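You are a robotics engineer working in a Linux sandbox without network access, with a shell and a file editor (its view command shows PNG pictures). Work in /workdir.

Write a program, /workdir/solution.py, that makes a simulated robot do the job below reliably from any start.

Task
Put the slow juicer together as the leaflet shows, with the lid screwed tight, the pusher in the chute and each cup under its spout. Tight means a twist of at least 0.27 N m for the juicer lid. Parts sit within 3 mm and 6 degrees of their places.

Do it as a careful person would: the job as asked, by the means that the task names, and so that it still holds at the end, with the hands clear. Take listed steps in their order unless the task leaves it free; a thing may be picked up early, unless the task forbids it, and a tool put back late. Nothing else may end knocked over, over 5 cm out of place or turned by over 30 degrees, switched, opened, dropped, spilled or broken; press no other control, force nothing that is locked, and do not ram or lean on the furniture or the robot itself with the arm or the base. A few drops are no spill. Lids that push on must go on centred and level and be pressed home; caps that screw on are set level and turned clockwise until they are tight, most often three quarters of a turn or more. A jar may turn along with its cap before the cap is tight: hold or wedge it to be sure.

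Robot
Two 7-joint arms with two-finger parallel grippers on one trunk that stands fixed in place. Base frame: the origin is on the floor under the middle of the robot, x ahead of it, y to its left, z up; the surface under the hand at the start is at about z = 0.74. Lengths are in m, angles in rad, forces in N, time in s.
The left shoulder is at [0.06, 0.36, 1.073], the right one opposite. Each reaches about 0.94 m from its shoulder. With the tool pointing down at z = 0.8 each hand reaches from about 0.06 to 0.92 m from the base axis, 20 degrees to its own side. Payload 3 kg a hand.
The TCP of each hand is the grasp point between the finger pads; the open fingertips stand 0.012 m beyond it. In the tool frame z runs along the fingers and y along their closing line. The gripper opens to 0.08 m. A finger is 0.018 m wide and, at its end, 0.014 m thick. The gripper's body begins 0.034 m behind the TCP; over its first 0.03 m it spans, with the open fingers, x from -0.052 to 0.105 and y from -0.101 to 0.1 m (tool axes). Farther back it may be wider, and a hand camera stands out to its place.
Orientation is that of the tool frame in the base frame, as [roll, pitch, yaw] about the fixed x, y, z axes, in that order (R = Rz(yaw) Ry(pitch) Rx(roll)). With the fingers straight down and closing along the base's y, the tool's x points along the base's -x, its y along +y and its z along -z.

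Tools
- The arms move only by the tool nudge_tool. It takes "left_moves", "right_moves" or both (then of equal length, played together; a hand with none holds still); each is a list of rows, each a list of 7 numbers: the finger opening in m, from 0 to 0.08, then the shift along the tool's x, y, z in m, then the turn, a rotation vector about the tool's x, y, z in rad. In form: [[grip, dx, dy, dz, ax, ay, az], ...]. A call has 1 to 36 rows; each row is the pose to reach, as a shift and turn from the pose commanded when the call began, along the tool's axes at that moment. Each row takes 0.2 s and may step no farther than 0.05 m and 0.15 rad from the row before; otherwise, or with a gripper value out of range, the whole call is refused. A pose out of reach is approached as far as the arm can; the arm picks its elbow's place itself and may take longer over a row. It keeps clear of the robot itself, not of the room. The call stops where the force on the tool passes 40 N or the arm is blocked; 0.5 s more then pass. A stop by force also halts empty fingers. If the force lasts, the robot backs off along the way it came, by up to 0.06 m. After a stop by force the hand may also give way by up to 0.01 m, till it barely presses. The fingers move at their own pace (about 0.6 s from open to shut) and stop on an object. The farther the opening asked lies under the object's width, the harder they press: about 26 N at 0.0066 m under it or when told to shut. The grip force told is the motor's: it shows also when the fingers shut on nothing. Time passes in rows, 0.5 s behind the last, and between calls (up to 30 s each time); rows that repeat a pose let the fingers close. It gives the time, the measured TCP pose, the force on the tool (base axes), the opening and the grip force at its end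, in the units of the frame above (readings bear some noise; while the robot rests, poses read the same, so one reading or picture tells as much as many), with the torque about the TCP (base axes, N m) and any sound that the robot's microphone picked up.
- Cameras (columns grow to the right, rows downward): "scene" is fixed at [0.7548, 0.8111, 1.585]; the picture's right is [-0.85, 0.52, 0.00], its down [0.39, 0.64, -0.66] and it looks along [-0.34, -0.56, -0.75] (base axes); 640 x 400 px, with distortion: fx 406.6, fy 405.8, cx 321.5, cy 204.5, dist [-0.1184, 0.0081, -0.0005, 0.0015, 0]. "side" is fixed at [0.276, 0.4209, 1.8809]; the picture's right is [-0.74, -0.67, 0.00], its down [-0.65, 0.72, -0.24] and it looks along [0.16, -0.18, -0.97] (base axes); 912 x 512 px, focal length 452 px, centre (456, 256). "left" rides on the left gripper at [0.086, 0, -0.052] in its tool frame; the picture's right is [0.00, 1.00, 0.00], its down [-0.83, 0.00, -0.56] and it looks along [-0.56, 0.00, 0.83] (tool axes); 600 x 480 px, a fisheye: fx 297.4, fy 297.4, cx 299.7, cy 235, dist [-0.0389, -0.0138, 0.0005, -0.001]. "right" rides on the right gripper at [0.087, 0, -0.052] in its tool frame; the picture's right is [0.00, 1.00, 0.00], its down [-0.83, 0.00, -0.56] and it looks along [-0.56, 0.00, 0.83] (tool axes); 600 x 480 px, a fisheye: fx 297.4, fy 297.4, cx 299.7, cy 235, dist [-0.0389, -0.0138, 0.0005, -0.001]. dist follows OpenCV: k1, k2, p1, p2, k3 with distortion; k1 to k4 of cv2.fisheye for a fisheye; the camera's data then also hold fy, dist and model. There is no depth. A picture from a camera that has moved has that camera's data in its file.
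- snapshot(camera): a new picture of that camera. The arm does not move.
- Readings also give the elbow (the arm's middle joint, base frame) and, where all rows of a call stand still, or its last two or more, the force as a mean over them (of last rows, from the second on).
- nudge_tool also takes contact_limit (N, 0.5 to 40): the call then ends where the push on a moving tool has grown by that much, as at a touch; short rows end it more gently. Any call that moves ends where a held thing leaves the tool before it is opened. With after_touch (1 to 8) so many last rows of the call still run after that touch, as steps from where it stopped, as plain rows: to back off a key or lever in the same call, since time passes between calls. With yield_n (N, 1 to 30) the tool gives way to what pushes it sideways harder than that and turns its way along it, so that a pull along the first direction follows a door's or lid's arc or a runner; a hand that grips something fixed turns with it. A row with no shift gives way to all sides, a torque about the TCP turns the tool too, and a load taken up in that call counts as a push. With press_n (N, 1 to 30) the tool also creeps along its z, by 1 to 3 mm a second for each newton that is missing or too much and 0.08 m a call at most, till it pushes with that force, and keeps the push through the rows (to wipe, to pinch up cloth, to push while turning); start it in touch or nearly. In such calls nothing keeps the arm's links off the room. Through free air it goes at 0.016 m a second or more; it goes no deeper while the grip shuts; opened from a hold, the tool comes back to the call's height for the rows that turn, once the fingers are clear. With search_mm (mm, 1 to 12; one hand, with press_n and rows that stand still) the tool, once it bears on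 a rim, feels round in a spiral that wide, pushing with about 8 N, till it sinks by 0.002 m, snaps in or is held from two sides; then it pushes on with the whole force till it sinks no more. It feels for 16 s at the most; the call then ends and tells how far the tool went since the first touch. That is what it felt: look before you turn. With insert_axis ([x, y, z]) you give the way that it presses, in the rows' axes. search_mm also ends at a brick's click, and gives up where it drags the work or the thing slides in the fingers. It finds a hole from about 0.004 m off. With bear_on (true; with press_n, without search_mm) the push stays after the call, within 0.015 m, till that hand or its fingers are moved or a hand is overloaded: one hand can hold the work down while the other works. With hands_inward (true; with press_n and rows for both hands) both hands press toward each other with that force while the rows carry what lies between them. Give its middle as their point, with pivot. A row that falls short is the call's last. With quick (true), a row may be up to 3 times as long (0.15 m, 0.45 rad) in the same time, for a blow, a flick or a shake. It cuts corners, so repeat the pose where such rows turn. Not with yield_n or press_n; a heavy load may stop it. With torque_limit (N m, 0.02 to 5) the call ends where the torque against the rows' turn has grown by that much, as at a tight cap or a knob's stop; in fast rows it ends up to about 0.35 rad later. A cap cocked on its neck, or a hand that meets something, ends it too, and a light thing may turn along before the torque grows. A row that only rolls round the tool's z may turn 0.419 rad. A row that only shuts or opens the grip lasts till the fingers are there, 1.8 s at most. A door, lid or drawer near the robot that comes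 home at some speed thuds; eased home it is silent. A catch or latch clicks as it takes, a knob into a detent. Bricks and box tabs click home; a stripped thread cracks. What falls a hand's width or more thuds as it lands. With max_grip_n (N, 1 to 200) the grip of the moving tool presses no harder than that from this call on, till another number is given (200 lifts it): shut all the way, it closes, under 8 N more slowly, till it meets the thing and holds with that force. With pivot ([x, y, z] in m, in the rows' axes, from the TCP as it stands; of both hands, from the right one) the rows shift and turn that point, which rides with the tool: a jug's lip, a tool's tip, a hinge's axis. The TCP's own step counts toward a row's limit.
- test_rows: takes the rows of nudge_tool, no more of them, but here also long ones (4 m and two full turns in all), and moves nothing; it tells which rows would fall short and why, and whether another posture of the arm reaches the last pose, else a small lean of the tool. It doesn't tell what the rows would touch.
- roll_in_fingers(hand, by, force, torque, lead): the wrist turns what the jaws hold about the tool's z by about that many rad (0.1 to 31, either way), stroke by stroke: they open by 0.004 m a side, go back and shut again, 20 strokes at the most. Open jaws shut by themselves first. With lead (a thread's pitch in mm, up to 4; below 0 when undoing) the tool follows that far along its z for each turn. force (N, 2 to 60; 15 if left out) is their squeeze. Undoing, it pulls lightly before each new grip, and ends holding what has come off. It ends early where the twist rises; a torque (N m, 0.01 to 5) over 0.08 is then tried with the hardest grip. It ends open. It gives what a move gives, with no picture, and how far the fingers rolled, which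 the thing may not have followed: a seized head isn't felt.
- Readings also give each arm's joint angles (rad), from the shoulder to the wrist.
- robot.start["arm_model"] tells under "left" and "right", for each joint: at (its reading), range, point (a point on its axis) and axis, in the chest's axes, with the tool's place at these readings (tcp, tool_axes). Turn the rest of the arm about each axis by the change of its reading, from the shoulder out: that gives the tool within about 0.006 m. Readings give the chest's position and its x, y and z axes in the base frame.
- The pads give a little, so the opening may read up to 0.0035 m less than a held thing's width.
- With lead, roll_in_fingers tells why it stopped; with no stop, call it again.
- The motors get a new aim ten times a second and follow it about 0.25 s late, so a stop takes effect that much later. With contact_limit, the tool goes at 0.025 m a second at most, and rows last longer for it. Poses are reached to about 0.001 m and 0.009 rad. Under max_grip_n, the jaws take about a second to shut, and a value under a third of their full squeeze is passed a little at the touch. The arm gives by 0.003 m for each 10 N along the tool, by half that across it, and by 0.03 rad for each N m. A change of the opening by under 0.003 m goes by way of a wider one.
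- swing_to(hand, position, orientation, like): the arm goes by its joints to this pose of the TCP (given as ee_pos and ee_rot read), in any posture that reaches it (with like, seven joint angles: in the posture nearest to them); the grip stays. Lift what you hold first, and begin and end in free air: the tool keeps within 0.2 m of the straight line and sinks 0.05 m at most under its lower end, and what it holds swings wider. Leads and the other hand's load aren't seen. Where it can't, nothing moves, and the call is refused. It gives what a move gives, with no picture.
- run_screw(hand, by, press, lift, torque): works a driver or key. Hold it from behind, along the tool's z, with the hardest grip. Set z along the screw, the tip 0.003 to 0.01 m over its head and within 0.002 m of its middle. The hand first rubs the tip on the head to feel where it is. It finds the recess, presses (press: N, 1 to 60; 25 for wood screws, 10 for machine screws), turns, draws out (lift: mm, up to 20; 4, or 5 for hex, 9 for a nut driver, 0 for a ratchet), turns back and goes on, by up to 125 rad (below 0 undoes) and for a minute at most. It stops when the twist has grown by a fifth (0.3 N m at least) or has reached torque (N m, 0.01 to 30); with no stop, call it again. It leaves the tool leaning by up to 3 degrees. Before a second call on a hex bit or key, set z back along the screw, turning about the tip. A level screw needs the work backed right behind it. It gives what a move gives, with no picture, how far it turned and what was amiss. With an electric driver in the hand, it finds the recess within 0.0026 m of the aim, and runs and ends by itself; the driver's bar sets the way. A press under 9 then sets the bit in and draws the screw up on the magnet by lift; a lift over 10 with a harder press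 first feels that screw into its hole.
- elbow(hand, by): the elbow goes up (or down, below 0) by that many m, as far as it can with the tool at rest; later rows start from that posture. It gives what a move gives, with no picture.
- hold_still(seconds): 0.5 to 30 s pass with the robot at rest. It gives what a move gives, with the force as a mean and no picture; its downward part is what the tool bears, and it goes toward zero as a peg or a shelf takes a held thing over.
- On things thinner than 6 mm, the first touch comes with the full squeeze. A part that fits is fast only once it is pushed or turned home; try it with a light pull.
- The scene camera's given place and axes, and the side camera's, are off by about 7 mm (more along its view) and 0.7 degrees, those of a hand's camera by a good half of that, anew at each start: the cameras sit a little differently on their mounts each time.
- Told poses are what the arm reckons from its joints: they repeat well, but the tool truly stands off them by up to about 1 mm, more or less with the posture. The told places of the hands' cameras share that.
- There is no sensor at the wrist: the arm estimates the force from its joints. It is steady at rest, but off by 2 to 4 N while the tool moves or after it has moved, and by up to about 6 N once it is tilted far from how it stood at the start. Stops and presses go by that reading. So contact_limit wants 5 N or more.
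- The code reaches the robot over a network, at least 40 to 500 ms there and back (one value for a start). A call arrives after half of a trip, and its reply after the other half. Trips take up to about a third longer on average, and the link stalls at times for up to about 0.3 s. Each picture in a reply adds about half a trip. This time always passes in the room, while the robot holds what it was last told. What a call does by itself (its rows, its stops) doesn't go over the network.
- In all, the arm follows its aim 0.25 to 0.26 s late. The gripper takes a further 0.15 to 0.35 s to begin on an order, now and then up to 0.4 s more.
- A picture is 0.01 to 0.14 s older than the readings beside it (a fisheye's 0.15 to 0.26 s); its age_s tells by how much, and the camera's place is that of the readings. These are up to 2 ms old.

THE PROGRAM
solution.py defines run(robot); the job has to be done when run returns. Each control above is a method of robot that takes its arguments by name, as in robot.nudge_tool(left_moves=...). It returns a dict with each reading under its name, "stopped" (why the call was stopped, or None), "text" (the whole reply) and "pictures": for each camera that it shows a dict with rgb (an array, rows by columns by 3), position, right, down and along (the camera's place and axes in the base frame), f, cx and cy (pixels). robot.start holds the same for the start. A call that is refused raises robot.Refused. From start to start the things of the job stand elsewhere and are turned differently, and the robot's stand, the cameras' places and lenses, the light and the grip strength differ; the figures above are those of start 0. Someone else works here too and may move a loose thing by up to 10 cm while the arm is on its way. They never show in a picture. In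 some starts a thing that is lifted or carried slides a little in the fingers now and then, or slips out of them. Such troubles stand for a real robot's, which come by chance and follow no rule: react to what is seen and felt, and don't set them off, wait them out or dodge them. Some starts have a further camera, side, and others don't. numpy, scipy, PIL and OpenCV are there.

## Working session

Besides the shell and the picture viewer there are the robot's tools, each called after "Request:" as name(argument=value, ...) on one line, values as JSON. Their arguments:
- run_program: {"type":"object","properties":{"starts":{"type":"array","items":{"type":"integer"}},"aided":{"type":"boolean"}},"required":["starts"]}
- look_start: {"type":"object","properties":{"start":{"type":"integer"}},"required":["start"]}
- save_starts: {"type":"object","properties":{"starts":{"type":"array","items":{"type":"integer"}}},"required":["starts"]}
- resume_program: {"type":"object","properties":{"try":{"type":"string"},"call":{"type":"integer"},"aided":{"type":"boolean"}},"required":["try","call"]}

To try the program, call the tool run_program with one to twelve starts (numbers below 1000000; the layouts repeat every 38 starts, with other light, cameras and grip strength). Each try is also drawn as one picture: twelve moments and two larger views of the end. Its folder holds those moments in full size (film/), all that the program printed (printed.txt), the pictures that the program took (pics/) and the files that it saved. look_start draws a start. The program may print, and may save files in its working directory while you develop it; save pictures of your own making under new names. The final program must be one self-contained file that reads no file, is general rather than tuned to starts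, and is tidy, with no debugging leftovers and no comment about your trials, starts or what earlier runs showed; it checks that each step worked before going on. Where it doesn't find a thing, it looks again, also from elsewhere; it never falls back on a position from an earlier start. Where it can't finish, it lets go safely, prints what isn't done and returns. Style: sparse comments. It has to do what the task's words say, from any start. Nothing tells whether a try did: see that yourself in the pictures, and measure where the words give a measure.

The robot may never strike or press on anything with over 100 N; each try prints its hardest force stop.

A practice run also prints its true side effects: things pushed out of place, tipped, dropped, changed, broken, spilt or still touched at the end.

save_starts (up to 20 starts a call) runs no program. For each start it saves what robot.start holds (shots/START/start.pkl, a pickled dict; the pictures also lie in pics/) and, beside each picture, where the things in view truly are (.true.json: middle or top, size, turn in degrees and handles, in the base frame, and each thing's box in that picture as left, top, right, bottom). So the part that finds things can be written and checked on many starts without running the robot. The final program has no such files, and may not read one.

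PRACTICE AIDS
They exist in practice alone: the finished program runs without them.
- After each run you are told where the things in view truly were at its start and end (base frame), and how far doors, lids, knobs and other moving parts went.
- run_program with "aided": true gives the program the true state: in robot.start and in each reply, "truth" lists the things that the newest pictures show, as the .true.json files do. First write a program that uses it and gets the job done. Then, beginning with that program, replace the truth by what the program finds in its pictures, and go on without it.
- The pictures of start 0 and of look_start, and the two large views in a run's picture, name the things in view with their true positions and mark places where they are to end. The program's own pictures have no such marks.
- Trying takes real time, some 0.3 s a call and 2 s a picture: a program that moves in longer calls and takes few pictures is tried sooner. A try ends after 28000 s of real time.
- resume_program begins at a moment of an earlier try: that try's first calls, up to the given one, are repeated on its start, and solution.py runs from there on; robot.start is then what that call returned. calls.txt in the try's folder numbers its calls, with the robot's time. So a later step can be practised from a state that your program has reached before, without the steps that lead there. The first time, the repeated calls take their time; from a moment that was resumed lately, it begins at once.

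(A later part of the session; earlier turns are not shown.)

```bash
cd /workdir; cat src/g_job.py
```

```text
# ---------------------------------------------------------------- the job

SEARCH_ORDER = ('sieve', 'cage', 'lid', 'pulp cup', 'bowl', 'juice cup', 'auger', 'seal', 'pusher')
CROSS = np.array([[0, 0, 0], [1, 0, 0], [-1, 0, 0], [0, 1, 0], [0, -1, 0]])
DITHER = 0.0012 * np.vstack([CROSS[:1], CROSS])


class Job(Bench):
    def __init__(self, robot):
        super().__init__([Arm(robot, 'left'), Arm(robot, 'right')])
        self.named = {part.name: part for part in [self.base] + self.parts}
        self.tight, self.fall_place = False, None

    # ------------------------------------------------------------ moving about

    def travel(self, arm, goal):
        """Up, across and down to the goal."""
        other = self.other(arm)
        if not other.parked and other.load is None:
            self.park(other)
        self.cross(arm, goal)

    def cross(self, arm, goal):
        way = arm.load and self.low_way(arm, goal) or self.high_way(arm, goal)
        arm.run_along(way, lambda pose: self.is_clear(arm, pose))
        arm.move(goal)

    def park(self, arm):
        """The hand is drawn in last, or the elbow would swing out against the wall."""
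        for shift in () if arm.parked else ([0.15, 0, -0.1], [0, 0, 0]):
            self.cross(arm, shifted(self.rest_pose(arm), shift))
        arm.parked = True

    def look(self, arm):
        return arm.look([part for part in self.named.values() if part is not arm.load])

    def look_at(self, arms, point, distance, yaw, pitch=0.0, unlike=()):
        for arm in arms:
            pose = self.viewpoint(arm, point, distance, yaw, pitch, unlike)
            if pose is not None:
                arm.grip = 0.08
                self.travel(arm, pose)
                return self.look(arm)
        raise Trouble('there is no room to look')

    # ------------------------------------------------------------ finding things

    def fit_base(self, place, views):
        shape, spreads = self.base.shape, (8, 7, 6, 5, 4, 3, 3, 2, 2, 1.5, 1)
        poses = [fit(shape, frame(place + [x, 0, 0]) @ spin(yaw), views, spreads, (0.04, 0.04, 0.005, 0.01, 0.01, 0.3))
                 for yaw in (0, -0.2, 0.2, -0.4, 0.4) for x in (0, 0.02, -0.02)]
        pose = max(poses, key=lambda pose: support(shape, pose, views))
        return frame([*pose[:2, 3], TABLE]) @ spin(yaw_of(pose)), support(shape, pose, views)

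    def find_base(self):
        grid = table_grid((0.58, 0.0), (0.32, 0.45), 0.004)
        for arm, (x, y) in zip(self.arms * 2, ((0.6, 0.05), (0.6, -0.05), (0.72, 0.2), (0.72, -0.2))):
            views = [self.look_at([arm], np.array([x, y, TABLE]), 0.45, -0.4 * arm.sign)]
            for place in likely_places(self.base, views, grid, []):
                pose, score = self.fit_base(place, views)
                if score > 0.4:
                    return pose
        raise Trouble('the base was not found')

    def overview(self, arm, ahead=0.0):
        points = [self.base.pose[:3, 3] + [ahead - 0.03, arm.sign * y, 0] for y in (0.44, 0.28, 0.12)]
        return [self.look_at([arm], point, 0.36, 0.0, ahead - 0.25) for point in points]

    def get_bearings(self):
        """Finds the base, sets each hand camera right by it, and maps the table."""
        base, views = self.base, []
        base.pose = self.find_base()
        for arm in self.arms:
            wide, top = self.overview(arm), base.pose[:3, 3] + UP * 0.09
            for turned in (0.0, 0.3, -0.3):
                close = [self.look_at([arm], top, distance, arm.sign * (turned - yaw))
                         for yaw, distance in ((-0.5, 0.27), (0.3, 0.21), (1.0, 0.27), (1.7, 0.21))]
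                base.pose = self.fit_base(base.pose[:3, 3], close)[0]
                pose, arm.mount = calibrate(base.shape, base.pose, wide[1:] + close)
                if support(base.shape, pose, close) > 0.5:
                    break
            else:
                raise Trouble(f'the {arm.side} camera could not be set right')
            base.pose = frame([*pose[:2, 3], TABLE]) @ spin(yaw_of(pose))
            wide[0].mount(arm.mount)
            views += wide + close
        centre, wide = base.pose[:3, 3], views[:3] + views[7:10]
        boards = [find_board(wide, centre + [0, y, 0]) for y in (0.3, -0.3)]
        self.boards = [Thing(BOARD_SHAPE, pose) for pose in boards if pose is not None]
        leaflet = find_leaflet(wide, centre + [0.2, 0, 0])
        self.leaflets = [] if leaflet is None else [Thing(LEAFLET_SHAPE, leaflet)]
        self.find_missing(views)

    def find_missing(self, views):
        for part in (self.named[name] for name in SEARCH_ORDER):
            if part.pose is None:
                part.pose = search(part, views, [self.table_level(self.base.pose[:2, 3] + [0.04, 0], AREA)])

    def fit_at_seat(self, part, views):
        """A cup is taken to stand flat unless the pictures clearly say otherwise."""
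        seat = with_yaw(part, self.seat_of(part), views)
        free, flat = fit(part.shape, seat, views), fit(part.shape, seat, views, freedom=(0.02, 0.02, 2e-5, 2e-4, 2e-4, 0.1))
        return flat if part.is_cup and support(part.shape, flat, views) > support(part.shape, free, views) - 0.08 else free

    def refresh(self, part, views):
        """Follows a loose part that may have been moved or have fallen; True where it was found."""
        levels, seat = [self.table_level(part.centre()[:2], (0.16, 0.16), part)], self.seat_of(part)
        pose = settled(part, with_yaw(part, fit(part.round, part.pose, views), views), views)
        if self.near_seat(part):
            perches = part.seat[2, 3] + np.linspace(0, max(0.0, part.rise - 0.01), 1 + int(np.ceil(part.rise / 0.04)))
            levels += [Level(table_grid(seat[:2, 3], (0.07, 0.07)) + UP * z, []) for z in np.unique(perches)]
            found = search(part, views, levels)
            other = pose if found is None else max(pose, found, key=lambda either: merit(part, either, views))
            pose, score = self.fit_at_seat(part, views), merit(part, other, views)
            if support(part.shape, pose, views) < max(SURE, score - (0.2 if tilt_of(other) > 2.8 else 0.05)):
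                pose = other if score > SURE else None
        elif min(merit(part, pose, [view]) for view in views) < 0.33 or merit(part, pose, views) < SURE:
            pose = search(part, views, levels)
        if pose is not None:
            part.pose = pose
        return pose is not None

    def inspect(self, part):
        """Close pictures of a loose part from two sides; its pose is brought up to date from them."""
        for ahead in (0.0, 0.12, -0.08, None):
            for _ in range(3 if part.pose is not None else 0):
                centre = part.centre()
                arms = sorted(self.arms, key=lambda arm: np.linalg.norm(arm.shoulder - centre))
                heading = np.arctan2(*(centre - arms[0].shoulder)[1::-1]) + (0, 0, 0.9, -0.9)[part.misses % 4]
                views = [self.look_at(arms, centre, 0.21, heading - 0.6)]
                views.append(self.look_at(arms, centre, 0.21, heading + 0.6, unlike=views))
                if not self.refresh(part, views):
                    break
                if np.linalg.norm(part.centre() - centre) < 0.03:
                    if part.fell or tilt_of(part.pose) > 1.1:
                        part.pose = which_way_up(part, part.pose, views)
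                    self.check_neighbours(part, views)
                    return views
            part.pose, part.misses = None, part.misses + 1
            if ahead is not None:
                self.find_missing([view for arm in self.arms for view in self.overview(arm, ahead)])
        raise Trouble(f'the {part.name} was not found')

    def tell_cups_apart(self, views):
        """The cups share one outline. Where the juice cup looks dark inside, the other one is compared with it."""
        juice, pulp = self.parts[:2]
        first = gloom(pulp.shape, juice.pose, views)
        if first > 0.7 and tilt_of(juice.pose) < 0.5 and not self.near_seat(juice) and pulp not in self.seated:
            juice.pose, pulp.pose = pulp.pose, juice.pose
            views = self.inspect(juice)
            if (gloom(pulp.shape, juice.pose, views) if tilt_of(juice.pose) < 0.5 else 1.0) > first:
                juice.pose, pulp.pose = pulp.pose, juice.pose

    def check_neighbours(self, part, views):
        """Follows the loose parts nearby that are plainly no longer where they were."""
        for other in self.left_to_do():
            if other is not part and other.pose is not None and np.linalg.norm(other.centre() - part.centre()) < 0.26:
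                seen, pose = [view for view in views if view.share_shown(other.shape, other.pose) > 0.7], other.pose
                if seen and merit(other, pose, seen) < 0.3 and self.refresh(other, views):
                    other.pose = pose if merit(other, other.pose, views) < 0.5 else other.pose

    # ------------------------------------------------------------ taking and putting

    def make_room(self, part):
        """Sets aside a loose neighbour that stands in the way of every grip on the part."""
        loose = [other for other in self.known(part)[1:] if other not in self.seated]
        for other in sorted(loose, key=lambda other: np.linalg.norm(other.centre() - part.centre()))[:4]:
            pose, other.pose = other.pose, None
            helps = self.plan(part, part.pose) is not None
            other.pose = pose
            if helps:
                self.keep_free = [part.centre()]
                self.inspect(other)
                return self.carry(self.take(other, seats=False))

    def take(self, part, seats=True):
        plan = self.plan(part, part.pose, seats=seats)
        if plan is None:
            if seats:
                self.make_room(part)
            raise Trouble(f'the {part.name} was hemmed in')
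        _, arm, grip, opening, width = plan.pick
        arm.grip = float(opening)
        self.tried.append((arm, part.pose @ grip))
        self.travel(arm, along(part.pose @ grip, -0.05))
        view = self.look(arm)
        pose = fit(part.shape, part.pose, [view], freedom=(0.003, 0.003, 0.0002, 0.002, 0.002, 0.02))
        if support(part.shape, pose, [view]) < 0.28 or gap_between(pose, part.pose)[0] > 0.007:
            raise Trouble(f'the {part.name} has moved')
        part.pose, tool = pose, pose @ grip @ frame([0, -arm.squint, 0])
        arm.move(along(tool, -0.035))
        arm.move(tool, contact_limit=10)
        if gap_between(arm.pose, tool)[0] > 0.003:
            raise Trouble(f'the fingers met something on their way to the {part.name}')
        arm.fingers(0.0)
        if not 0.5 * width < arm.width < width + 0.008:
            raise Trouble(f'the fingers missed the {part.name}')
        arm.load, arm.held, part.fell, part.misses, self.tried = part, inverse(grip), False, 0, []
        return plan

    def gauge(self, arm, nested=False):
        """Measures how the load lies in the fingers. Among the other parts little of it may show."""
        part, view = arm.load, self.look(arm)
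        nested = nested or view.share_shown(part.shape, arm.pose @ arm.held) < 0.5
        slides = [arm.pose @ frame([0, 0, z], turn([0, a, 0])) @ arm.held
                  for z in (0.006, -0.003) for a in (0, 0.15, -0.15, 0.4, -0.4)]
        score, pose = follow(part.shape, arm.pose @ arm.held, slides, view, 0.18 if nested else 0.03,
                             (0.002, 0.001, 0.004, 0.02, 0.15, 0.08), arm.pose[:3, :3])
        if score > 0.3:
            arm.held = inverse(arm.pose) @ pose
        elif not nested:
            raise Trouble(f'the {part.name} does not show in the fingers')
        view.cover(part.shape, pose)
        return view

    def tool_for(self, arm, goal):
        """The tool pose that puts the load at the goal; a round load may keep its turn."""
        if arm.load.order == 1 or tilt_of(goal) > 1.1:
            return goal @ inverse(arm.held)
        yaw = yaw_of(inverse(goal) @ arm.pose @ arm.held)
        return goal @ spin(yaw - (wrap(yaw, 2 * np.pi / arm.load.order) if arm.load.order else 0)) @ inverse(arm.held)

    def lift(self, arm):
        """Raises the load a little; a cup is drawn out from under its spout as well."""
        part = arm.load
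        off = part.centre(arm.pose @ arm.held) - part.centre(self.seat_of(part))
        arm.move(shifted(arm.pose, part.lead if part.is_cup and np.linalg.norm(off) < 0.03 else UP * 0.018), 0.015)

    def carry(self, plan):
        """Takes the load to its goal and lets go; True where that was its seat and it went in."""
        arm = plan.pick.arm
        part = arm.load
        self.lift(arm)
        for _ in range(3):
            self.travel(arm, shifted(plan.goal @ inverse(arm.held), part.lead if plan.seats else UP * 0.025))
            view = self.gauge(arm)
            pick = plan.pick._replace(grip=inverse(arm.held))
            slid = gap_between(pick.grip, plan.pick.grip)
            if slid[0] < 0.005 and slid[1] < 0.08:
                arm.squint = np.clip(apply(arm.held, plan.pick.grip[:3, 3])[1], -0.002, 0.002)
                if not plan.seats:
                    return self.put_down(arm, plan.goal, pick.opening)
                if self.insert(arm, view):
                    return self.release(arm)
                plan = self.plan(part, plan.goal, pick._replace(grip=inverse(arm.held)), seats=False)
            else:
                plan = self.plan(part, part.pose, pick)
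            if plan is None:
                break
        raise Trouble(f'the {part.name} lies badly in the fingers')

    def let_go(self, arm, opening):
        arm.load.pose, arm.load = arm.pose @ arm.held, None
        arm.fingers(opening)

    def put_down(self, arm, goal, opening):
        tool = self.tool_for(arm, goal)
        arm.move(raised(tool, 0.012))
        arm.move(raised(tool, -0.004), 0.002, contact_limit=6)
        self.let_go(arm, opening)
        arm.move(along(arm.pose, -0.05), 0.015)
        return False

    def insert(self, arm, view):
        part = arm.load
        for dither in DITHER:
            for _ in range(3):
                tool = self.tool_for(arm, self.target(part, view))
                hover = raised(tool, part.rise + 0.005)
                distance, angle = gap_between(hover @ arm.held, arm.pose @ arm.held)
                if distance < 0.0009 and angle < 0.02:
                    break
                arm.move(hover, 0.015)
                view = self.gauge(arm)
            tool = nudged(tool, np.r_[dither, 0, 0, 0])
            if dither.any():
                arm.move(nudged(hover, np.r_[dither, 0, 0, 0]))
            if self.press_home(arm, tool):
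                return True
            arm.move(raised(arm.pose, hover[2, 3] - arm.pose[2, 3] + 0.004), 0.015)
            view = self.gauge(arm)
        return False

    def target(self, part, view):
        """The seat, centred on the part that it mates with as this picture shows it."""
        mate, seat = self.named[part.mate], self.seat_of(part)
        mate.pose = fit(mate.shape, mate.pose, [view], (3, 2, 1.5, 1, 1), (0.001, 0.001, 1e-4, 1e-4, 1e-4, 0.002))
        if mate is self.base:
            return self.seat_of(part)
        return frame([*along(mate.pose, mate.shape.height)[:2, 3], seat[2, 3]], seat[:3, :3])

    def press_home(self, arm, tool):
        part = arm.load
        proud = lambda: arm.pose[2, 3] - tool[2, 3]
        arm.move(raised(tool, part.drop or -0.003), 0.004, contact_limit=8)
        if part.name == 'auger' and 0.003 < proud() < 0.02:
            self.find_key(arm, tool)
        if proud() > 2 * part.drop + 0.0025:
            return False
        self.gauge(arm, nested=True)
        pose = arm.pose @ arm.held
        if tilt_of(pose) > 0.2 or pose[2, 3] > self.seat_of(part)[2, 3] + 2 * part.drop + 0.006:
            return False
        return part.name != 'lid' or self.screw(arm)

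    def twist(self, arm, angle, step, **feel):
        """Turns the load about its own axis."""
        axis = frame((arm.pose @ arm.held)[:3, 3])
        count = int(np.ceil(abs(angle) / step))
        return arm.play([axis @ spin(angle * k / count) @ inverse(axis) @ arm.pose for k in range(1, count + 1)], **feel)

    def find_key(self, arm, tool):
        """Turns the auger under a light push till its socket drops over the shaft."""
        start, way = arm.pose[2, 3], -1 if arm.clockwise_room(arm.joints) > 2.8 else 1
        for _ in range(12):
            self.twist(arm, 0.12 * way, 0.04, press_n=6)
            if arm.pose[2, 3] < start - 0.002:
                arm.move(raised(arm.pose, tool[2, 3] - arm.pose[2, 3] - 0.003), 0.004, contact_limit=8)
                return

    def wind(self, arm, angle, step, **feel):
        """Turns the lid clockwise under a light push; gives the angle turned and why it stopped."""
        if arm.clockwise_room(arm.joints) < 0.24:
            self.grip_afresh(arm)
        room = arm.clockwise_room(arm.joints)
        stopped = self.twist(arm, -min(angle, room - 0.12), step, press_n=5, **feel)
        return room - arm.clockwise_room(arm.joints), stopped

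    def resists(self, arm):
        """Turns on in short steps. The twist may dip meanwhile, where the fingers slip round the chute."""
        firm = 0
        for _ in range(8):
            self.wind(arm, 0.06, 0.03)
            firm += arm.torque[2] > 0.33
            if firm == 5 or arm.torque[2] > 0.7:
                return True
        return firm > 2

    def screw(self, arm):
        """Turns the lid till it is tight. A lid that binds before it has sunk is cocked, and is undone."""
        turned, start, self.tight = 0.0, arm.joints[6], False
        for _ in range(8):
            angle, stopped = self.wind(arm, np.pi / 2, 0.06, torque_limit=0.38)
            turned += angle
            if (stopped or turned > 1.45 * np.pi) and self.resists(arm):
                self.tight = (arm.pose @ arm.held)[2, 3] < self.seat_of(arm.load)[2, 3] - arm.load.sink / 2
                break
        if not self.tight:
            self.twist(arm, max(0.2, arm.sign * (start - arm.joints[6])) + 0.15, 0.06, press_n=2)
        return self.tight

    def grip_afresh(self, arm):
        part, arm.load = arm.load, None
        arm.fingers(0.08)
        self.twist(arm, 2.5, 0.13)
        arm.fingers(0.0)
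        arm.load = part

    def release(self, arm):
        """Lets go, backs off and checks by a picture that the part stayed on its seat."""
        part = arm.load
        self.let_go(arm, arm.width + 0.007)
        arm.move(raised(arm.pose, 0.06), 0.015)
        seat = frame([*part.pose[:2, 3], self.seat_of(part)[2, 3] - part.sink]) @ spin(yaw_of(part.pose))
        perches = [nudged(seat, np.r_[0, 0, 0.008, tilt]) for tilt in 0.18 * CROSS]
        view = self.look(arm)
        score, part.pose = follow(part.shape, seat, perches, view, 0.18, (0.002, 0.002, 0.001, 0.02, 0.02, 0.03))
        plain = not part.is_cup or view.share_shown(part.shape, seat) > 0.8
        return plain and score > 0.28 and self.in_place(part, part.pose)

    def in_place(self, part, pose, play=0.003):
        off = inverse(raised(self.seat_of(part), -part.sink)) @ pose
        turned = wrap(yaw_of(off), 2 * np.pi / part.order) if part.order else 0.0
        room, lean = (0.003 + 0.0015 * self.roofed(part), 0.06) if part.is_cup else (0.006, 0.1)
        return np.hypot(*off[:2, 3]) < room and abs(off[2, 3]) < play and max(tilt_of(off), abs(turned)) < lean

    # ------------------------------------------------------------ the whole

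    def recover(self):
        """Leaves the hands empty and clear of the work."""
        for arm in self.arms:
            part = arm.load
            if part is not None and arm.width < 0.0012:
                self.let_go(arm, 0.02)
                over_seat, below = raised(self.seat_of(part), part.rise), frame([*part.centre()[:2], TABLE])
                part.pose = over_seat if self.near_seat(part, 0.08) else below
                part.fell, self.fall_place = True, part.centre()
            elif part is not None and self.in_place(part, arm.pose @ arm.held, 0.007):
                self.release(arm)
            elif part is not None:
                pick = Pick(0.0, arm, inverse(arm.held), min(0.08, arm.width + 0.025), arm.width)
                self.lift(arm)
                plan = self.plan(part, part.pose, pick, seats=False)
                goal = plan.goal if plan else part.pose
                self.travel(arm, raised(goal @ pick.grip, 0.03))
                self.put_down(arm, goal, pick.opening)
            elif not arm.parked and arm.pose[2, 3] < TABLE + 0.13:
                arm.fingers(max(arm.grip, arm.width + 0.01))
                arm.move(along(arm.pose, -0.04), 0.015)

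    def attempt(self, part):
        self.recover()
        views = self.inspect(part)
        if part.fell and self.fall_place is not None:
            places, self.fall_place = (part.centre(), self.fall_place), None
            struck = [cup for cup in self.seated if cup.is_cup
                      and any(np.linalg.norm((place - cup.centre())[:2]) < 0.16 for place in places)]
            if struck:
                self.seated = [other for other in self.seated if other not in struck]
                return False
        if self.near_seat(part, 0.01):
            self.target(part, views[-1])
            if self.in_place(part, part.pose) and (self.tight or not part.sink):
                return True
        if part.name == 'juice cup':
            self.tell_cups_apart(views)
        plan = self.take(part)
        if part.sink and self.in_place(part, part.pose, 0.007) and self.screw(plan.pick.arm):
            return self.release(plan.pick.arm)
        return self.carry(plan)

    def left_to_do(self):
        return [part for part in self.parts if part not in self.seated]

    def assemble(self):
        self.get_bearings()
        tries = Counter()
        while self.left_to_do():
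            part = self.left_to_do()[0]
            tries[part] += 1
            if tries[part] > (14 if part.pose is not None else 2):
                raise Trouble(f'the {part.name} could not be put in its place')
            if sum(arm.bumps for arm in self.arms) > 4:
                raise Trouble('the arms keep bumping into something')
            try:
                if self.attempt(part):
                    self.seated.append(part)
                    tries[part] = 0
            except Trouble as trouble:
                print(f'{part.name}: {trouble}')


def run(robot):
    job = Job(robot)
    try:
        job.assemble()
    except Trouble as trouble:
        print(f'Stopped: {trouble}. Not done:', ', '.join(part.name for part in job.left_to_do()))
    for step in (job.recover, *(lambda arm=arm: job.park(arm) for arm in job.arms)):
        try:
            step()
        except Trouble as trouble:
            print(f'While clearing the hands: {trouble}')
```

```bash
cd /workdir; cat src/e_arm.py src/f_plan.py
```

```text
# ---------------------------------------------------------------- arms

class Trouble(Exception):
    """A step did not go as planned."""


def box_skin(box, pitch=16):
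    lines = [np.linspace(a, b, int((b - a) / pitch) + 2) for a, b in np.reshape(box, (3, 2))]
    points = np.stack(np.meshgrid(*lines), -1).reshape(-1, 3)
    return points[((points == box[::2]) | (points == box[1::2])).any(1)] * MM


CAMERA = np.array([0.0864, 0, -0.052])
SIGHT = np.array([-0.562, 0, 0.827])
SHARES = np.linspace(0, 1, 21)
SHOULDER = np.array([1.0, 1.0, 1.0, 0, 0, 0, 0])
JOINT_MARGINS = [0.2, 0.2, 0.2, 0.155, 0.2, 0.2, 0.18]
HAND = np.vstack([box_skin(box) for box in ((-19, 19, -104, 104, -50, -34), (-30, 30, -104, 104, -100, -50),
                                            (-52, -30, -16, 16, -80, -46), (30, 110, -15, 15, -80, -50))])


def finger_points(opening):
    return np.vstack([box_corners(box) for box in finger_boxes(opening)])


def gap_between(A, B):
    return np.linalg.norm(A[:3, 3] - B[:3, 3]), np.linalg.norm(turn_of(A[:3, :3].T @ B[:3, :3]))


def paced(poses, step=0.04):
    """Rows along a chain of poses, with a soft start and end."""
    lengths = [max(np.linalg.norm((B - A)[:3, 3] / step), gap_between(A, B)[1] / 0.125) for A, B in zip(poses, poses[1:])]
    marks = np.r_[0, np.cumsum(lengths)]
    if marks[-1] < 0.005:
        return []
    k = np.arange(1, int(np.ceil(marks[-1] + 1.6)) + 1)
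    gone = np.cumsum(np.minimum(1, np.minimum(k, k[::-1]) / 2.5))
    places = np.interp(gone / gone[-1] * marks[-1], marks, np.arange(len(poses)))
    return [between(poses[i], poses[i + 1], t - i) for t, i in zip(places, np.minimum(places.astype(int), len(poses) - 2))]


class Arm:
    def __init__(self, robot, side):
        self.robot, self.side, self.sign = robot, side, 1 if side == 'left' else -1
        start, model = robot.start, robot.start['arm_model'][side]
        self.chest = frame(start['chest position'], np.array(start['chest axes']).T)
        self.zero, self.limits, self.points, self.axes = (np.array(model[k]) for k in ('at', 'range', 'point', 'axis'))
        self.tip = frame(model['tcp'], np.array(model['tool_axes']).T)
        self.shoulder = apply(self.chest, self.points[0])
        self.mount, self.grip, self.parked, self.solved = np.eye(4), 0.08, False, {}
        self.load = self.held = None
        self.offset, self.squint, self.barred, self.bumps = np.zeros(3), 0.0, [], 0
        self.read(start)
        # The pose readings stand off the camera's told places by a small, steady offset.
        told = told_pose(start['pictures'][side])
        self.camera = frame(CAMERA, self.pose[:3, :3].T @ told[:3, :3])
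        self.offset = told[:3, 3] - apply(self.pose, CAMERA)
        self.read(start)

    def read(self, reply):
        value = lambda name: np.array(reply[f'{self.side}_{name}'])
        self.pose = frame(value('ee_pos') + self.offset, Rotation.from_euler('xyz', value('ee_rot')).as_matrix())
        self.width, self.torque, self.joints = float(value('gripper_width')), value('ft_torque'), value('joint angles')
        return reply

    def chain(self, joints):
        T, points, axes = self.chest, [], []
        for point, axis, angle in zip(self.points, self.axes, joints - self.zero):
            points.append(apply(T, point))
            axes.append(T[:3, :3] @ axis)
            R = turn(unit(axis) * angle)
            T = T @ frame(point - R @ point, R)
        return T @ self.tip, np.array(points), np.array(axes)

    def solve(self, pose, joints, wanted, pull):
        """Joint angles for the pose, each drawn toward the wanted one by its pull, and whether they meet the pose."""
        for _ in range(16):
            T, points, axes = self.chain(joints)
            error = np.r_[pose[:3, 3] - T[:3, 3], turn_of(pose[:3, :3] @ T[:3, :3].T)]
            J = np.vstack([np.cross(axes, T[:3, 3] - points).T, axes.T])
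            step = np.linalg.solve(J.T @ J + np.diag(pull + 3e-6), J.T @ error + pull * (wanted - joints))
            if np.abs(error).max() < 5e-4 and np.abs(step).max() < 0.03:
                return joints, True
            joints = joints + step / max(1, np.abs(step).max() / 0.5)
        return joints, False

    def posture(self, pose):
        """Joint angles for the pose with the elbow up, whatever their limits; None where it is out of reach."""
        key = np.round(pose[:3], 4).tobytes()
        if key not in self.solved:
            wrist = along(pose, -0.2)[:3, 3] - self.shoulder
            heading = np.arctan2(wrist[1], wrist[0])
            roll = yaw_of(pose @ frame(R=DOWN)) - heading
            guess = np.array([-self.sign * heading, 0.3, 0, 2.0, 0, 0.8, self.sign * roll])
            joints, met = self.solve(pose, guess, 0.0, np.array([0, 0, 1, 0, 0.6, 0, 0]) * 1e-5)
            joints[6] = self.limits[6].mean() + wrap(joints[6] - self.limits[6].mean())
            self.solved[key] = joints if met else None
        return self.solved[key]

    def reaches(self, pose):
        gaps = (gap_between(pose, bar) for bar in self.barred)
        if pose[2, 2] > 0.15 or any(distance < 0.12 and angle < 0.35 for distance, angle in gaps):
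            return False
        joints = self.posture(pose)
        if joints is None or joints[3] <= 0.75 or abs(joints[4]) >= 1.7:
            return False
        return (np.minimum(joints - self.limits[:, 0], self.limits[:, 1] - joints) > JOINT_MARGINS).all()

    def clockwise_room(self, joints):
        return joints[6] - self.limits[6, 0] if self.sign > 0 else self.limits[6, 1] - joints[6]

    def bulk(self, pose):
        """Centres and radii of balls round the hand's body, the wrist and the forearm with its inward bulge."""
        _, points, axes = self.chain(self.posture(pose))
        forearm = np.linspace(points[4], points[3], 5)
        bulge = forearm[:2] - self.sign * np.outer([0.066, 0.05], axes[5])
        links = [along(pose, -0.14)[:3, 3], along(pose, -0.23)[:3, 3], *forearm, *bulge]
        return np.vstack([apply(pose, HAND), links]), np.r_[np.full(len(HAND), 0.004), np.full(len(links), 0.068)]

    def tips(self):
        """Points of the fingers and of what they hold, in the tool frame."""
        if self.load is None:
            return finger_points(self.grip)
        points = self.load.shape.creases[::4, :3]
        points = np.vstack([points, points[::2] * [0.45, 0.45, 1], points[::2] * [1, 1, 0.5]])
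        return np.vstack([finger_points(self.width), apply(self.held, points)])

    def over(self, pose, height):
        """The pose lifted till nothing hangs below the height, shifted where the elbow would stretch or fold too far."""
        lowest = apply(pose, np.vstack([HAND, self.tips()]))[:, 2].min()
        lifted = raised(pose, max(0.0, TABLE + height - lowest))
        inward = unit((self.shoulder - lifted[:3, 3]) * [1, 1, 0])
        for distance in sorted(np.arange(-0.08, 0.15, 0.01), key=abs):
            joints = self.posture(frame(lifted[:3, 3] + inward * distance, pose[:3, :3]))
            if joints is not None and 0.72 < joints[3] < 2.93:
                return frame(lifted[:3, 3] + inward * distance, pose[:3, :3])
        return None

    def sweep(self, A, B):
        """Poses at even height from A to B along which the joints turn steadily."""
        first, last = self.posture(A), self.posture(B)
        poses = [self.chain(first + t * (last - first))[0] for t in SHARES]
        heights = np.linspace(A[2, 3], B[2, 3], len(poses))
        return [A] + [raised(pose, height - pose[2, 3]) for height, pose in zip(heights, poses)][1:-1] + [B]

    def unwinding(self, pose, joints):
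        """Postures from the present one to these joint angles, with the hand kept near the pose."""
        stages = np.linspace(self.joints, joints, 2 + int(np.abs(joints - self.joints)[:3].max() / 0.7))
        return np.array([self.joints, *(self.solve(pose, stage, stage, SHOULDER)[0] for stage in stages[1:-1]), joints])

    def straighten(self, pose, clear):
        """The elbow wanders sideways from move to move; this brings it back up where the hand stays clear meanwhile."""
        joints = self.posture(pose)
        if joints is None or np.abs(self.joints - joints).max() < 0.28:
            return
        stages = self.unwinding(pose, joints)
        passed = [self.chain(stage)[0] for stage in [*stages[1:-1], *(stages[1:] + stages[:-1]) / 2]]
        if all(np.dot(gap_between(there, pose), [1, 0.1]) < 0.02 or clear(there) for there in passed):
            with suppress(self.robot.Refused):
                for stage in stages[1:-1]:
                    self.swing(self.chain(stage)[0], stage)
                return self.swing(pose, joints)
        with suppress(self.robot.Refused):
            self.read(self.robot.elbow(hand=self.side, by=0.1))

    def swing(self, pose, joints):
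        place, angles = (pose[:3, 3] - self.offset).tolist(), Rotation.from_matrix(pose[:3, :3]).as_euler('xyz').tolist()
        self.read(self.robot.swing_to(hand=self.side, position=place, orientation=angles, like=joints.tolist()))

    def send(self, poses, **feel):
        """One call with as many of the poses as fit in it; gives their number and why the call stopped."""
        rows = []
        for pose in poses[:36]:
            step = inverse(self.pose) @ pose
            rows.append([self.grip, *step[:3, 3].tolist(), *turn_of(step[:3, :3]).tolist()])
            if np.linalg.norm(rows[-1][4:]) > 2.9:
                break
        try:
            return len(rows), self.read(self.robot.nudge_tool(**{self.side + '_moves': rows}, **feel))['stopped']
        except self.robot.Refused as refusal:
            raise Trouble(f'a move was refused: {refusal}')

    def play(self, poses, **feel):
        """Runs through the poses, one a row. A call that feels returns why it stopped; for others a stop is trouble."""
        self.parked, trail = False, [self.pose] + poses
        while poses:
            count, stopped = self.send(poses, **feel)
            if self.load is not None and self.width < 0.0012:
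                raise Trouble(f'the {self.load.name} slipped out of the fingers')
            if stopped and feel:
                return stopped
            distance, angle = gap_between(self.pose, poses[count - 1])
            if stopped or not feel and (distance > 0.008 or angle > 0.07):
                self.barred += [self.pose, poses[-1]]
                self.bumps += bool(stopped)
                last = np.argmin([np.dot(gap_between(self.pose, pose), [3, 1]) for pose in trail])
                self.send(paced([self.pose] + trail[:max(last, 1)][::-1][:4]) + [trail[max(last - 4, 0)]])
                raise Trouble(f'the {self.side} arm was held up: {stopped or "out of reach"}')
            poses = poses[count:]
        return None

    def move(self, goal, step=0.04, **feel):
        return self.play(paced([self.pose, goal], step), **feel)

    def run_along(self, way, clear):
        """A load goes gently. An empty hand is drawn in leg by leg, since the elbow swings outward meanwhile."""
        joints, step = self.posture(way[-1]), 0.04 if self.load is None else np.array([0.025, 0.025, 0.04])
        drawn_in = joints is not None and joints[1] < 0.1 and abs(joints[0] - self.joints[0]) > 0.4
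        in_legs = self.load is None and (drawn_in or abs(self.joints[2]) > 0.8)
        for leg in (way[:2], way[1:11], way[10:]) if in_legs else (way,):
            self.play(paced([self.pose, leg[0]]) + paced(leg, step))
            self.straighten(leg[-1], clear)

    def fingers(self, opening):
        self.grip = float(min(opening, 0.08))
        self.play([self.pose] * 2)

    def look(self, screens):
        picture = self.robot.snapshot(camera=self.side)['pictures'][self.side]
        self.pose = told_pose(picture) @ inverse(self.camera)
        return View(picture, self.pose, self.width, self.mount, screens)


# ---------------------------------------------------------------- planning

Thing = namedtuple('Thing', 'shape pose')
Pick = namedtuple('Pick', 'cost arm grip opening width')
Plan = namedtuple('Plan', 'cost pick goal seats')
AREA = (0.33, 0.66)
WALL = 0.675
HEADROOM = 1.38
BERTH = 0.022
QUARTERS = np.arange(20) * np.pi / 10


def cheapest_route(cells, places, rates, first, last):
    """Steps between neighbouring cells, each at its length times their rates."""
    lengths = np.linalg.norm(places[:, None, :2] - places[:, :2], axis=2) + 0.002
    costs = (np.abs(cells[:, None] - cells).max(2) == 1) * lengths * (rates[:, None] + rates)
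    onward, route = dijkstra(costs, indices=last, return_predecessors=True)[1], [first]
    while route[-1] != last:
        route.append(onward[route[-1]])
    return np.array(route)


def rounded(cells):
    for _ in range(2):
        cells = np.vstack([cells[0], (cells[:-2] + 2 * cells[1:-1] + cells[2:]) / 4, cells[-1]])
    return cells


def stepped(way, start, goal):
    """The way with its heights evened out: it rises steeply, in good time, and does not dip between things."""
    heights = np.array([pose[2, 3] for pose in way])
    heights[[0, -1]] = np.maximum(heights[[0, -1]], [start[2, 3], goal[2, 3]])
    heights = maximum_filter1d(grey_closing(heights, 5, mode='nearest'), 3)
    return [raised(pose, height - pose[2, 3]) for pose, height in zip(way, heights)]


class Bench:
    """What stands where, and which grips and ways that leaves."""

    def __init__(self, arms):
        self.arms, self.base, self.parts = arms, make_base(), make_parts()
        self.boards, self.leaflets, self.seated, self.keep_free, self.tried = [], [], [], [], []

    def known(self, but=None):
        return [part for part in [self.base] + self.parts if part.pose is not None and part is not but]

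    def roofed(self, part):
        """Whether a spout hangs over the part's seat, so that only a leaning hand gets there."""
        return part.is_cup and not all(other.is_cup for other in self.seated)

    def table_level(self, centre, half, but=None):
        floor = Thing(FLOOR_SHAPE, frame(self.base.pose[:3, 3]))
        return Level(table_grid(centre, half), self.known(but) + self.leaflets + [floor])

    def other(self, arm):
        return self.arms[arm.sign > 0]

    def rest_pose(self, arm):
        y = 0.38 * arm.sign if self.base.pose is None else self.base.pose[1, 3] + 0.48 * arm.sign
        return frame([0.33, y, 1.28], DOWN)

    def gaps(self, points, radii, things):
        return [(thing.shape.distance(apply(inverse(thing.pose), points)) - radii).min() for thing in things
                if np.linalg.norm(points - thing.pose[:3, 3], axis=1).min() < 0.35]

    def room_gaps(self, points, radii):
        gaps = [(points[:, 2] - radii).min() - TABLE]
        if self.base.pose is not None:
            x, y, _ = (points - self.base.pose[:3, 3]).T
            gaps += [WALL - (np.abs(y) + radii).max(), (np.maximum(0.2 - x, HEADROOM - points[:, 2]) - radii).min()]
        return gaps + self.gaps(points, radii, self.boards + self.leaflets)

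    def robot_gaps(self, resting, points, radii):
        """Gaps to the trunk and to the resting arm's upper link and hand."""
        rest = self.rest_pose(resting)
        joints = resting.chain(resting.posture(rest))[1]
        balls = [(along(rest, -0.12)[:3, 3], 0.15)] + [(centre, 0.115) for centre in np.linspace(joints[1], joints[3], 3)]
        gaps = [np.linalg.norm(points - centre, axis=1) - size for centre, size in balls]
        return [(np.array(gaps + [np.hypot(*points[:, :2].T) - 0.1]) - radii).min()]

    def risk(self, arm, pose, tips, part=None, nested=False):
        """Grows as the hand nears other things; infinite where it touches one or the arm does not reach."""
        if not arm.reaches(pose):
            return np.inf
        (body, radii), tips = arm.bulk(pose), apply(pose, tips)
        others = self.known(part)
        gaps = self.room_gaps(body, radii) + self.gaps(body, radii, others) + self.room_gaps(tips, 0.0)
        gaps += self.robot_gaps(self.other(arm), body, radii)
        gaps += self.gaps(tips, 0.002, [other for other in others if not (nested and other in self.seated)])
        return np.inf if min(gaps) < 0 else np.exp(-np.array(gaps) / 0.01).sum()

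    def is_clear(self, arm, pose):
        points = apply(pose, np.vstack([HAND, arm.tips()]))
        return min(self.room_gaps(points, 0.0) + self.gaps(points, 0.0, self.known(arm.load))) > 0.015

    def off_walls(self, pose, points):
        y = apply(pose, points)[:, 1] - (0.0 if self.base.pose is None else self.base.pose[1, 3])
        return shifted(pose, [0, max(0, 0.015 - WALL - y.min()) - max(0, y.max() - WALL + 0.015), 0])

    def high_way(self, arm, goal):
        """A way across the table that passes over everything."""
        ways, points, things = [], np.vstack([HAND, arm.tips()]), self.known(arm.load) + self.leaflets
        for height in np.arange(0.14, 0.34, 0.02):
            start, end = arm.over(arm.pose, height), arm.over(goal, height)
            if start is not None and end is not None:
                way = [self.off_walls(pose, points) for pose in arm.sweep(start, end)]
                gaps = [gap for pose in way for gap in self.gaps(apply(pose, points), 0.0, things)]
                ways.append((min(gaps + [0.1]), way))
                if ways[-1][0] > BERTH:
                    break
        if not ways:
            raise Trouble('no way was found for the hand')
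        return max(ways, key=lambda way: way[0])[1]

    def lowest_clear(self, arm, pose, points, berth):
        """The pose at the least height from which upward these points of the hand and its load are clear."""
        points = apply(pose, points)
        lifts = TABLE + BOARD + 0.018 - points[:, 2].min() + np.arange(0, 0.32, 0.012)
        blocked = np.zeros(len(lifts), bool)
        for thing in self.known(arm.load) + self.leaflets:
            reach = 0.33 if thing in self.leaflets else thing.shape.radius + 0.04 + berth
            near = points[np.linalg.norm((points - thing.pose[:3, 3])[:, :2], axis=1) < reach]
            if len(near):
                lifted = apply(inverse(thing.pose), near + UP * lifts[:, None, None])
                blocked |= (thing.shape.distance(lifted) < berth).any(1)
        return raised(pose, lifts[0] + 0.012 * max(np.flatnonzero(blocked) + 1, default=0))

    def low_way(self, arm, goal):
        """A way that keeps the load near the table and off its edge, round things rather than over them; else None."""
        if arm.posture(arm.pose) is None or arm.posture(goal) is None or len(self.known()) <= len(self.parts):
            return None
        direct, points = arm.sweep(arm.pose, goal), np.vstack([HAND, arm.tips()])
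        aside = 0.025 * unit(np.cross(UP, goal[:3, 3] - arm.pose[:3, 3]))

        def clear_pose(cell, berth):
            k = min(int(cell[0]), len(direct) - 2)
            return self.lowest_clear(arm, shifted(between(*direct[k:k + 2], cell[0] - k), aside * cell[1]), points, berth)

        cells = np.array(list(product(range(len(direct)), range(-8, 9))))
        places = np.array([apply(clear_pose(cell, BERTH + 0.008) @ arm.held, arm.load.shape.middle) for cell in cells])
        x, _, z = (places - self.base.pose[:3, 3]).T
        rates = (z - z.min() + 0.05) * (1 + 10 * np.maximum(x, 0) + 25 * np.maximum(-0.13 - x, 0))
        for _ in range(8):
            route = cheapest_route(cells, places, rates, 8, len(cells) - 9)
            way = stepped([clear_pose(cell, BERTH) for cell in rounded(cells[route])], arm.pose, goal)
            bad = [self.risk(arm, pose, np.zeros((1, 3)), arm.load) == np.inf for pose in way]
            if not any(bad[1:-1]):
                return way
            rates[route[bad]] *= 20
        return None

    def viewpoint(self, arm, point, distance, yaw, pitch, unlike):
        """A tool pose for a picture of the point: as near the wanted one as there is room for, unlike these views."""
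        def sameness(R):
            return sum(max(0, 0.55 - np.linalg.norm(R @ SIGHT - view.pose[:3, 2])) for view in unlike)

        tips = finger_points(0.08)
        offers = [(abs(turned) + 2 * abs(tipped) + 8 * back, pointing(yaw + turned, pitch + tipped), distance + back)
                  for turned in (0, 0.4, -0.4, 0.8, -0.8, 1.4, -1.4) for tipped in (0, 0.25, -0.25, 0.5, -0.5, -0.75)
                  for back in (0, 0.04, 0.08, 0.14)]
        for _, R, away in sorted(offers, key=lambda offer: offer[0] + 5 * sameness(offer[1])):
            pose = frame(point - R @ (SIGHT * away + CAMERA), R)
            if apply(pose, tips)[:, 2].min() > TABLE + 0.135 and self.risk(arm, pose, tips) < 0.15:
                return pose
        return None

    def visit_cost(self, arm, pose, opening, part, nested=False):
        """The cost of bringing the hand down to the pose and taking it away again."""
        cost, tips = 0.0, finger_points(opening)
        for stop in (pose, along(pose, -0.05), raised(pose, 0.04)):
            cost += self.risk(arm, stop, tips, part, nested)
            if cost == np.inf:
                return cost
        joints = arm.posture(pose)
        return cost + 0.03 * (joints[6] - arm.limits[6].mean()) ** 2 + 2 * max(0, 1.1 - joints[3]) + 0.3 * abs(joints[4])

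    def grips(self, part, pose):
        """Cost, tool pose in the part's frame, opening and width of the grips that come from above, cheapest first."""
        lies, offers = tilt_of(pose) > 1.1, []
        for lean in np.arange(-26, 27) * 0.12 if lies else np.arange(-6, 7) * 0.18:
            for extra, grip, opening, width in part.grips(lean, QUARTERS + skyward(pose) * (tilt_of(pose) > 0.3), lies):
                _, slant, down = pose[2, :3] @ grip[:3, :3]
                if down < -0.4 and abs(slant) < 0.75:
                    cost = abs(abs(lean) - 0.85) + 3 * abs(slant) if lies else 6 * abs(lean)
                    offers.append((extra + cost, grip, opening, width))
        return sorted(offers, key=lambda offer: offer[0])

    def picks(self, part, pose):
        found, bound = [], np.inf
        for cost, grip, opening, width in self.grips(part, pose):
            if cost > bound:
                break
            for arm in self.arms:
                beyond, tool = arm.sign * (self.base.pose[1, 3] - pose[1, 3]), pose @ grip
                if beyond < 0.4 and part.shape.distance(apply(grip, HAND)).min() > 0.006:
                    total = cost + 2 * max(beyond, -0.1) + 15 * max(beyond - 0.2, 0)
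                    total += self.visit_cost(arm, tool, opening, part, nested=pose[2, 3] > TABLE + 0.08)
                    for distance, angle in (gap_between(tool, old) for by, old in self.tried if by is arm):
                        total += 3 * (distance < 0.03 and angle < 0.6)
                    found.append(Pick(total, arm, grip, opening, width))
                    bound = min(bound, total + (8 if self.roofed(part) else 2))
        return sorted((pick for pick in found if pick.cost < np.inf), key=lambda pick: pick.cost)

    def seat_of(self, part):
        return self.base.pose @ part.seat

    def near_seat(self, part, within=0.05):
        return np.linalg.norm(part.centre()[:2] - self.seat_of(part)[:2, 3]) < within

    def seat_cost(self, part, pick, tool):
        if part.turns and tilt_of(tool) < np.pi - 0.13:
            return np.inf
        cost = self.visit_cost(pick.arm, raised(tool, part.drop), pick.width + 0.007, part, nested=True)
        cost += self.risk(pick.arm, shifted(tool, part.lead), np.zeros((1, 3)), part)
        eye = apply(inverse(self.base.pose) @ tool, CAMERA)
        cost += 3 * self.base.shape.hides(part.centre(part.seat)[None], eye)[0]
        if part.name == 'lid' and cost < np.inf:
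            cost += 0.5 * max(0, 5.3 - pick.arm.clockwise_room(pick.arm.posture(tool)))
        return cost

    def cheapest(self, part, picks, goals, seats):
        best, costs = Plan(np.inf, None, None, seats), {}
        for pick in picks:
            for goal in goals if pick.cost < best.cost else ():
                tool = goal @ pick.grip
                key = pick.arm.side, (np.round(tool, 3) + 0.0).tobytes()
                if key not in costs:
                    costs[key] = (self.seat_cost(part, pick, tool) if seats else
                                  self.visit_cost(pick.arm, tool, pick.opening, part))
                if pick.cost + costs[key] < best.cost:
                    best = Plan(pick.cost + costs[key], pick, goal, seats)
        return best if best.pick else None

    def free_spots(self, part, room):
        """Level places to put a part down for a fresh grip, the roomiest and nearest first."""
        home = self.base.pose[:3, 3] - [0.1, 0, 0]
        spots = table_grid(home[:2] + [0.06, 0], (0.13, 0.42), 0.02).reshape(-1, 3)
        for board in self.boards:
            outside = (np.abs(apply(inverse(board.pose), spots))[:, :2] - [0.15, 0.13]).max(1)
            spots = (spots + UP * BOARD * (outside < 0)[:, None])[np.abs(outside) > room + 0.012]
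        gaps = np.min([other.shape.distance(apply(inverse(other.pose), spots + UP * z))
                       for other in self.known(part) + self.leaflets for z in (0.003, 0.05)], 0) - room
        for place in self.keep_free:
            gaps = np.minimum(gaps, np.linalg.norm(spots - place, axis=1) - 0.25)
        detours = np.linalg.norm(spots - home, axis=1) + 0.5 * np.linalg.norm(spots - part.centre(), axis=1)
        chosen = []
        for k in np.argsort(detours - 5 * np.minimum(gaps, 0.09)):
            if gaps[k] > 0.025 and all(np.linalg.norm(spots[k] - other) > 0.07 for other in chosen):
                chosen.append(spots[k])
        return chosen[:8]

    def stopovers(self, part, pose):
        """Sets of poses on the table: upright, slanting, and for a fallen part also lying."""
        def slanted(spot, tilt, headings, upper_sides):
            goals = []
            for heading, side in product(headings, upper_sides):
                attitude = spin(heading) @ frame(R=turn([0, tilt, 0])) @ spin(np.pi - side)
                there = frame(spot) @ attitude @ frame(-part.shape.middle)
                there = raised(there, spot[2] - apply(there, points)[:, 2].min())
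                if min(self.gaps(apply(there, points), 0.0, self.known(part) + self.leaflets), default=1) > 0.012:
                    goals.append(there)
            return goals

        points, spots = part.shape.creases[:, :3], self.free_spots(part, part.shape.radius)
        lying, inverted = tilt_of(pose), tilt_of(pose) > 2.4
        for tilt, spot in product((0,) + part.slants, spots):
            yield slanted(spot, tilt, QUARTERS, (0, np.pi) if inverted and part.handles else [skyward(pose)])
        for spot in self.free_spots(part, max(part.shape.radius, part.shape.height / 2)) if lying > 1.1 else ():
            for heading in np.pi + np.array([0, 0.8, -0.8, 1.6, -1.6]):
                yield slanted(spot, 1.45 if inverted else lying, [heading], QUARTERS if inverted else [skyward(pose)])

    def plan(self, part, pose, held=None, stops=2, seats=True):
        """The next move for a part: onto its seat, or else to a place from which the seat can be reached.

        For a part that is held, any free place will do at a pinch.
        """
        picks, makeshift = [held] if held else self.picks(part, pose), None
        if not picks:
            return None
        if seats and tilt_of(pose) < 1.1:
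            yaws = np.arange(part.order) * 2 * np.pi / part.order if part.order else QUARTERS
            plan = self.cheapest(part, picks, [self.seat_of(part) @ spin(yaw) for yaw in yaws], True)
            if plan:
                return plan
        for goals in filter(None, self.stopovers(part, pose)) if stops else ():
            lies = tilt_of(goals[0]) > 1.1
            plan = self.cheapest(part, picks[:30], goals, False) if stops > lies else None
            if plan and (0.1 < tilt_of(plan.goal) < 1.1 or self.plan(part, plan.goal, stops=int(lies))):
                return plan
            makeshift = makeshift or plan
        return makeshift if held else None
```

```bash
cd /workdir; cat dev/t_cupend.py; ls runs | tail -60; ls runs/042_start179 | head -20; head -30 runs/042_start179/calls.txt; df -h /workdir | tail -1
```

```text
from replay import *
from show import pic_file
run=sys.argv[1]
job,it=bearings(run,False); base=job.base; print('base',base.pose[:3,3]*1000,np.degrees(yaw_of(base.pose)))
for p in job.parts[:2]: p.pose=job.seat_of(p)
job.parts[2].pose=job.seat_of(job.parts[2])
calls=[int(l.split()[0]) for l in open(f'/workdir/runs/{run}/calls.txt') if 'snapshot' in l]
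for n in calls:
    if n<int(sys.argv[2]): continue
    f=pic_file(run,n); pic=load(f); cup=job.parts[1]
    if np.linalg.norm(np.array(pic['position'])-cup.centre())>0.3: continue
    v=view_from(job,f)
    if v.share_shown(cup.shape,cup.pose)<0.7: continue
    fr=(0.004,0.004,1e-5,1e-4,1e-4,1e-3)
    B=fit(base.shape,base.pose,[v],(3,2,1.5,1,1,1),fr); C=fit(cup.shape,cup.pose,[v],(4,3,2,1.5,1,1),fr)
    if support(cup.shape,C,[v])>0.5: print(n,'eye',np.round((v.place-cup.centre())*1000),'cup-base',np.round((C-B)[:2,3]*1000,1),'cup',np.round(C[:2,3]*1000,1),'sup %.2f %.2f'%(support(cup.shape,C,[v]),support(base.shape,B,[v])))
029_start122
029_start123
029_start97
029_start98
030_start116
031_start116
031_start124
031_start125
031_start126
031_start127
031_start128
031_start129
031_start131
031_start132
031_start133
031_start134
031_start92
032_start116
033_start124
033_start125
033_start126
033_start127
033_start128
033_start129
033_start131
033_start132
033_start133
033_start134
033_start137
033_start92
034_start130
035_start28
035_start29
035_start30
035_start31
035_start32
035_start33
035_start34
035_start35
035_start36
035_start37
036_start31
036_start35
037_start31
038_start31
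039_start31
040_start31
041_start69
042_start107
042_start152
042_start179
042_start66
042_start67
042_start68
042_start70
042_start71
042_start72
042_start73
042_start74
042_start75
calls.txt
film
film.png
pics
printed.txt
solution.py
1 2.7 s nudge_tool
2 3.7 s nudge_tool
3 5.8 s nudge_tool
4 6.8 s nudge_tool
5 7.9 s nudge_tool
6 9.7 s nudge_tool
7 11.6 s nudge_tool
8 12.9 s swing_to
9 13.9 s nudge_tool
10 14.1 s snapshot
11 16.0 s nudge_tool
12 18.5 s nudge_tool
13 20.9 s nudge_tool
14 22.5 s swing_to
15 23.6 s nudge_tool
16 23.7 s snapshot
17 24.9 s nudge_tool
18 26.7 s nudge_tool
19 28.6 s nudge_tool
20 29.6 s nudge_tool
21 29.8 s snapshot
22 30.9 s nudge_tool
23 32.8 s nudge_tool
24 34.2 s swing_to
25 36.0 s nudge_tool
26 37.0 s nudge_tool
27 37.2 s snapshot
28 38.4 s nudge_tool
29 40.2 s nudge_tool
30 41.4 s swing_to
/dev/vda        252G  8.9G   73G  11% /
```

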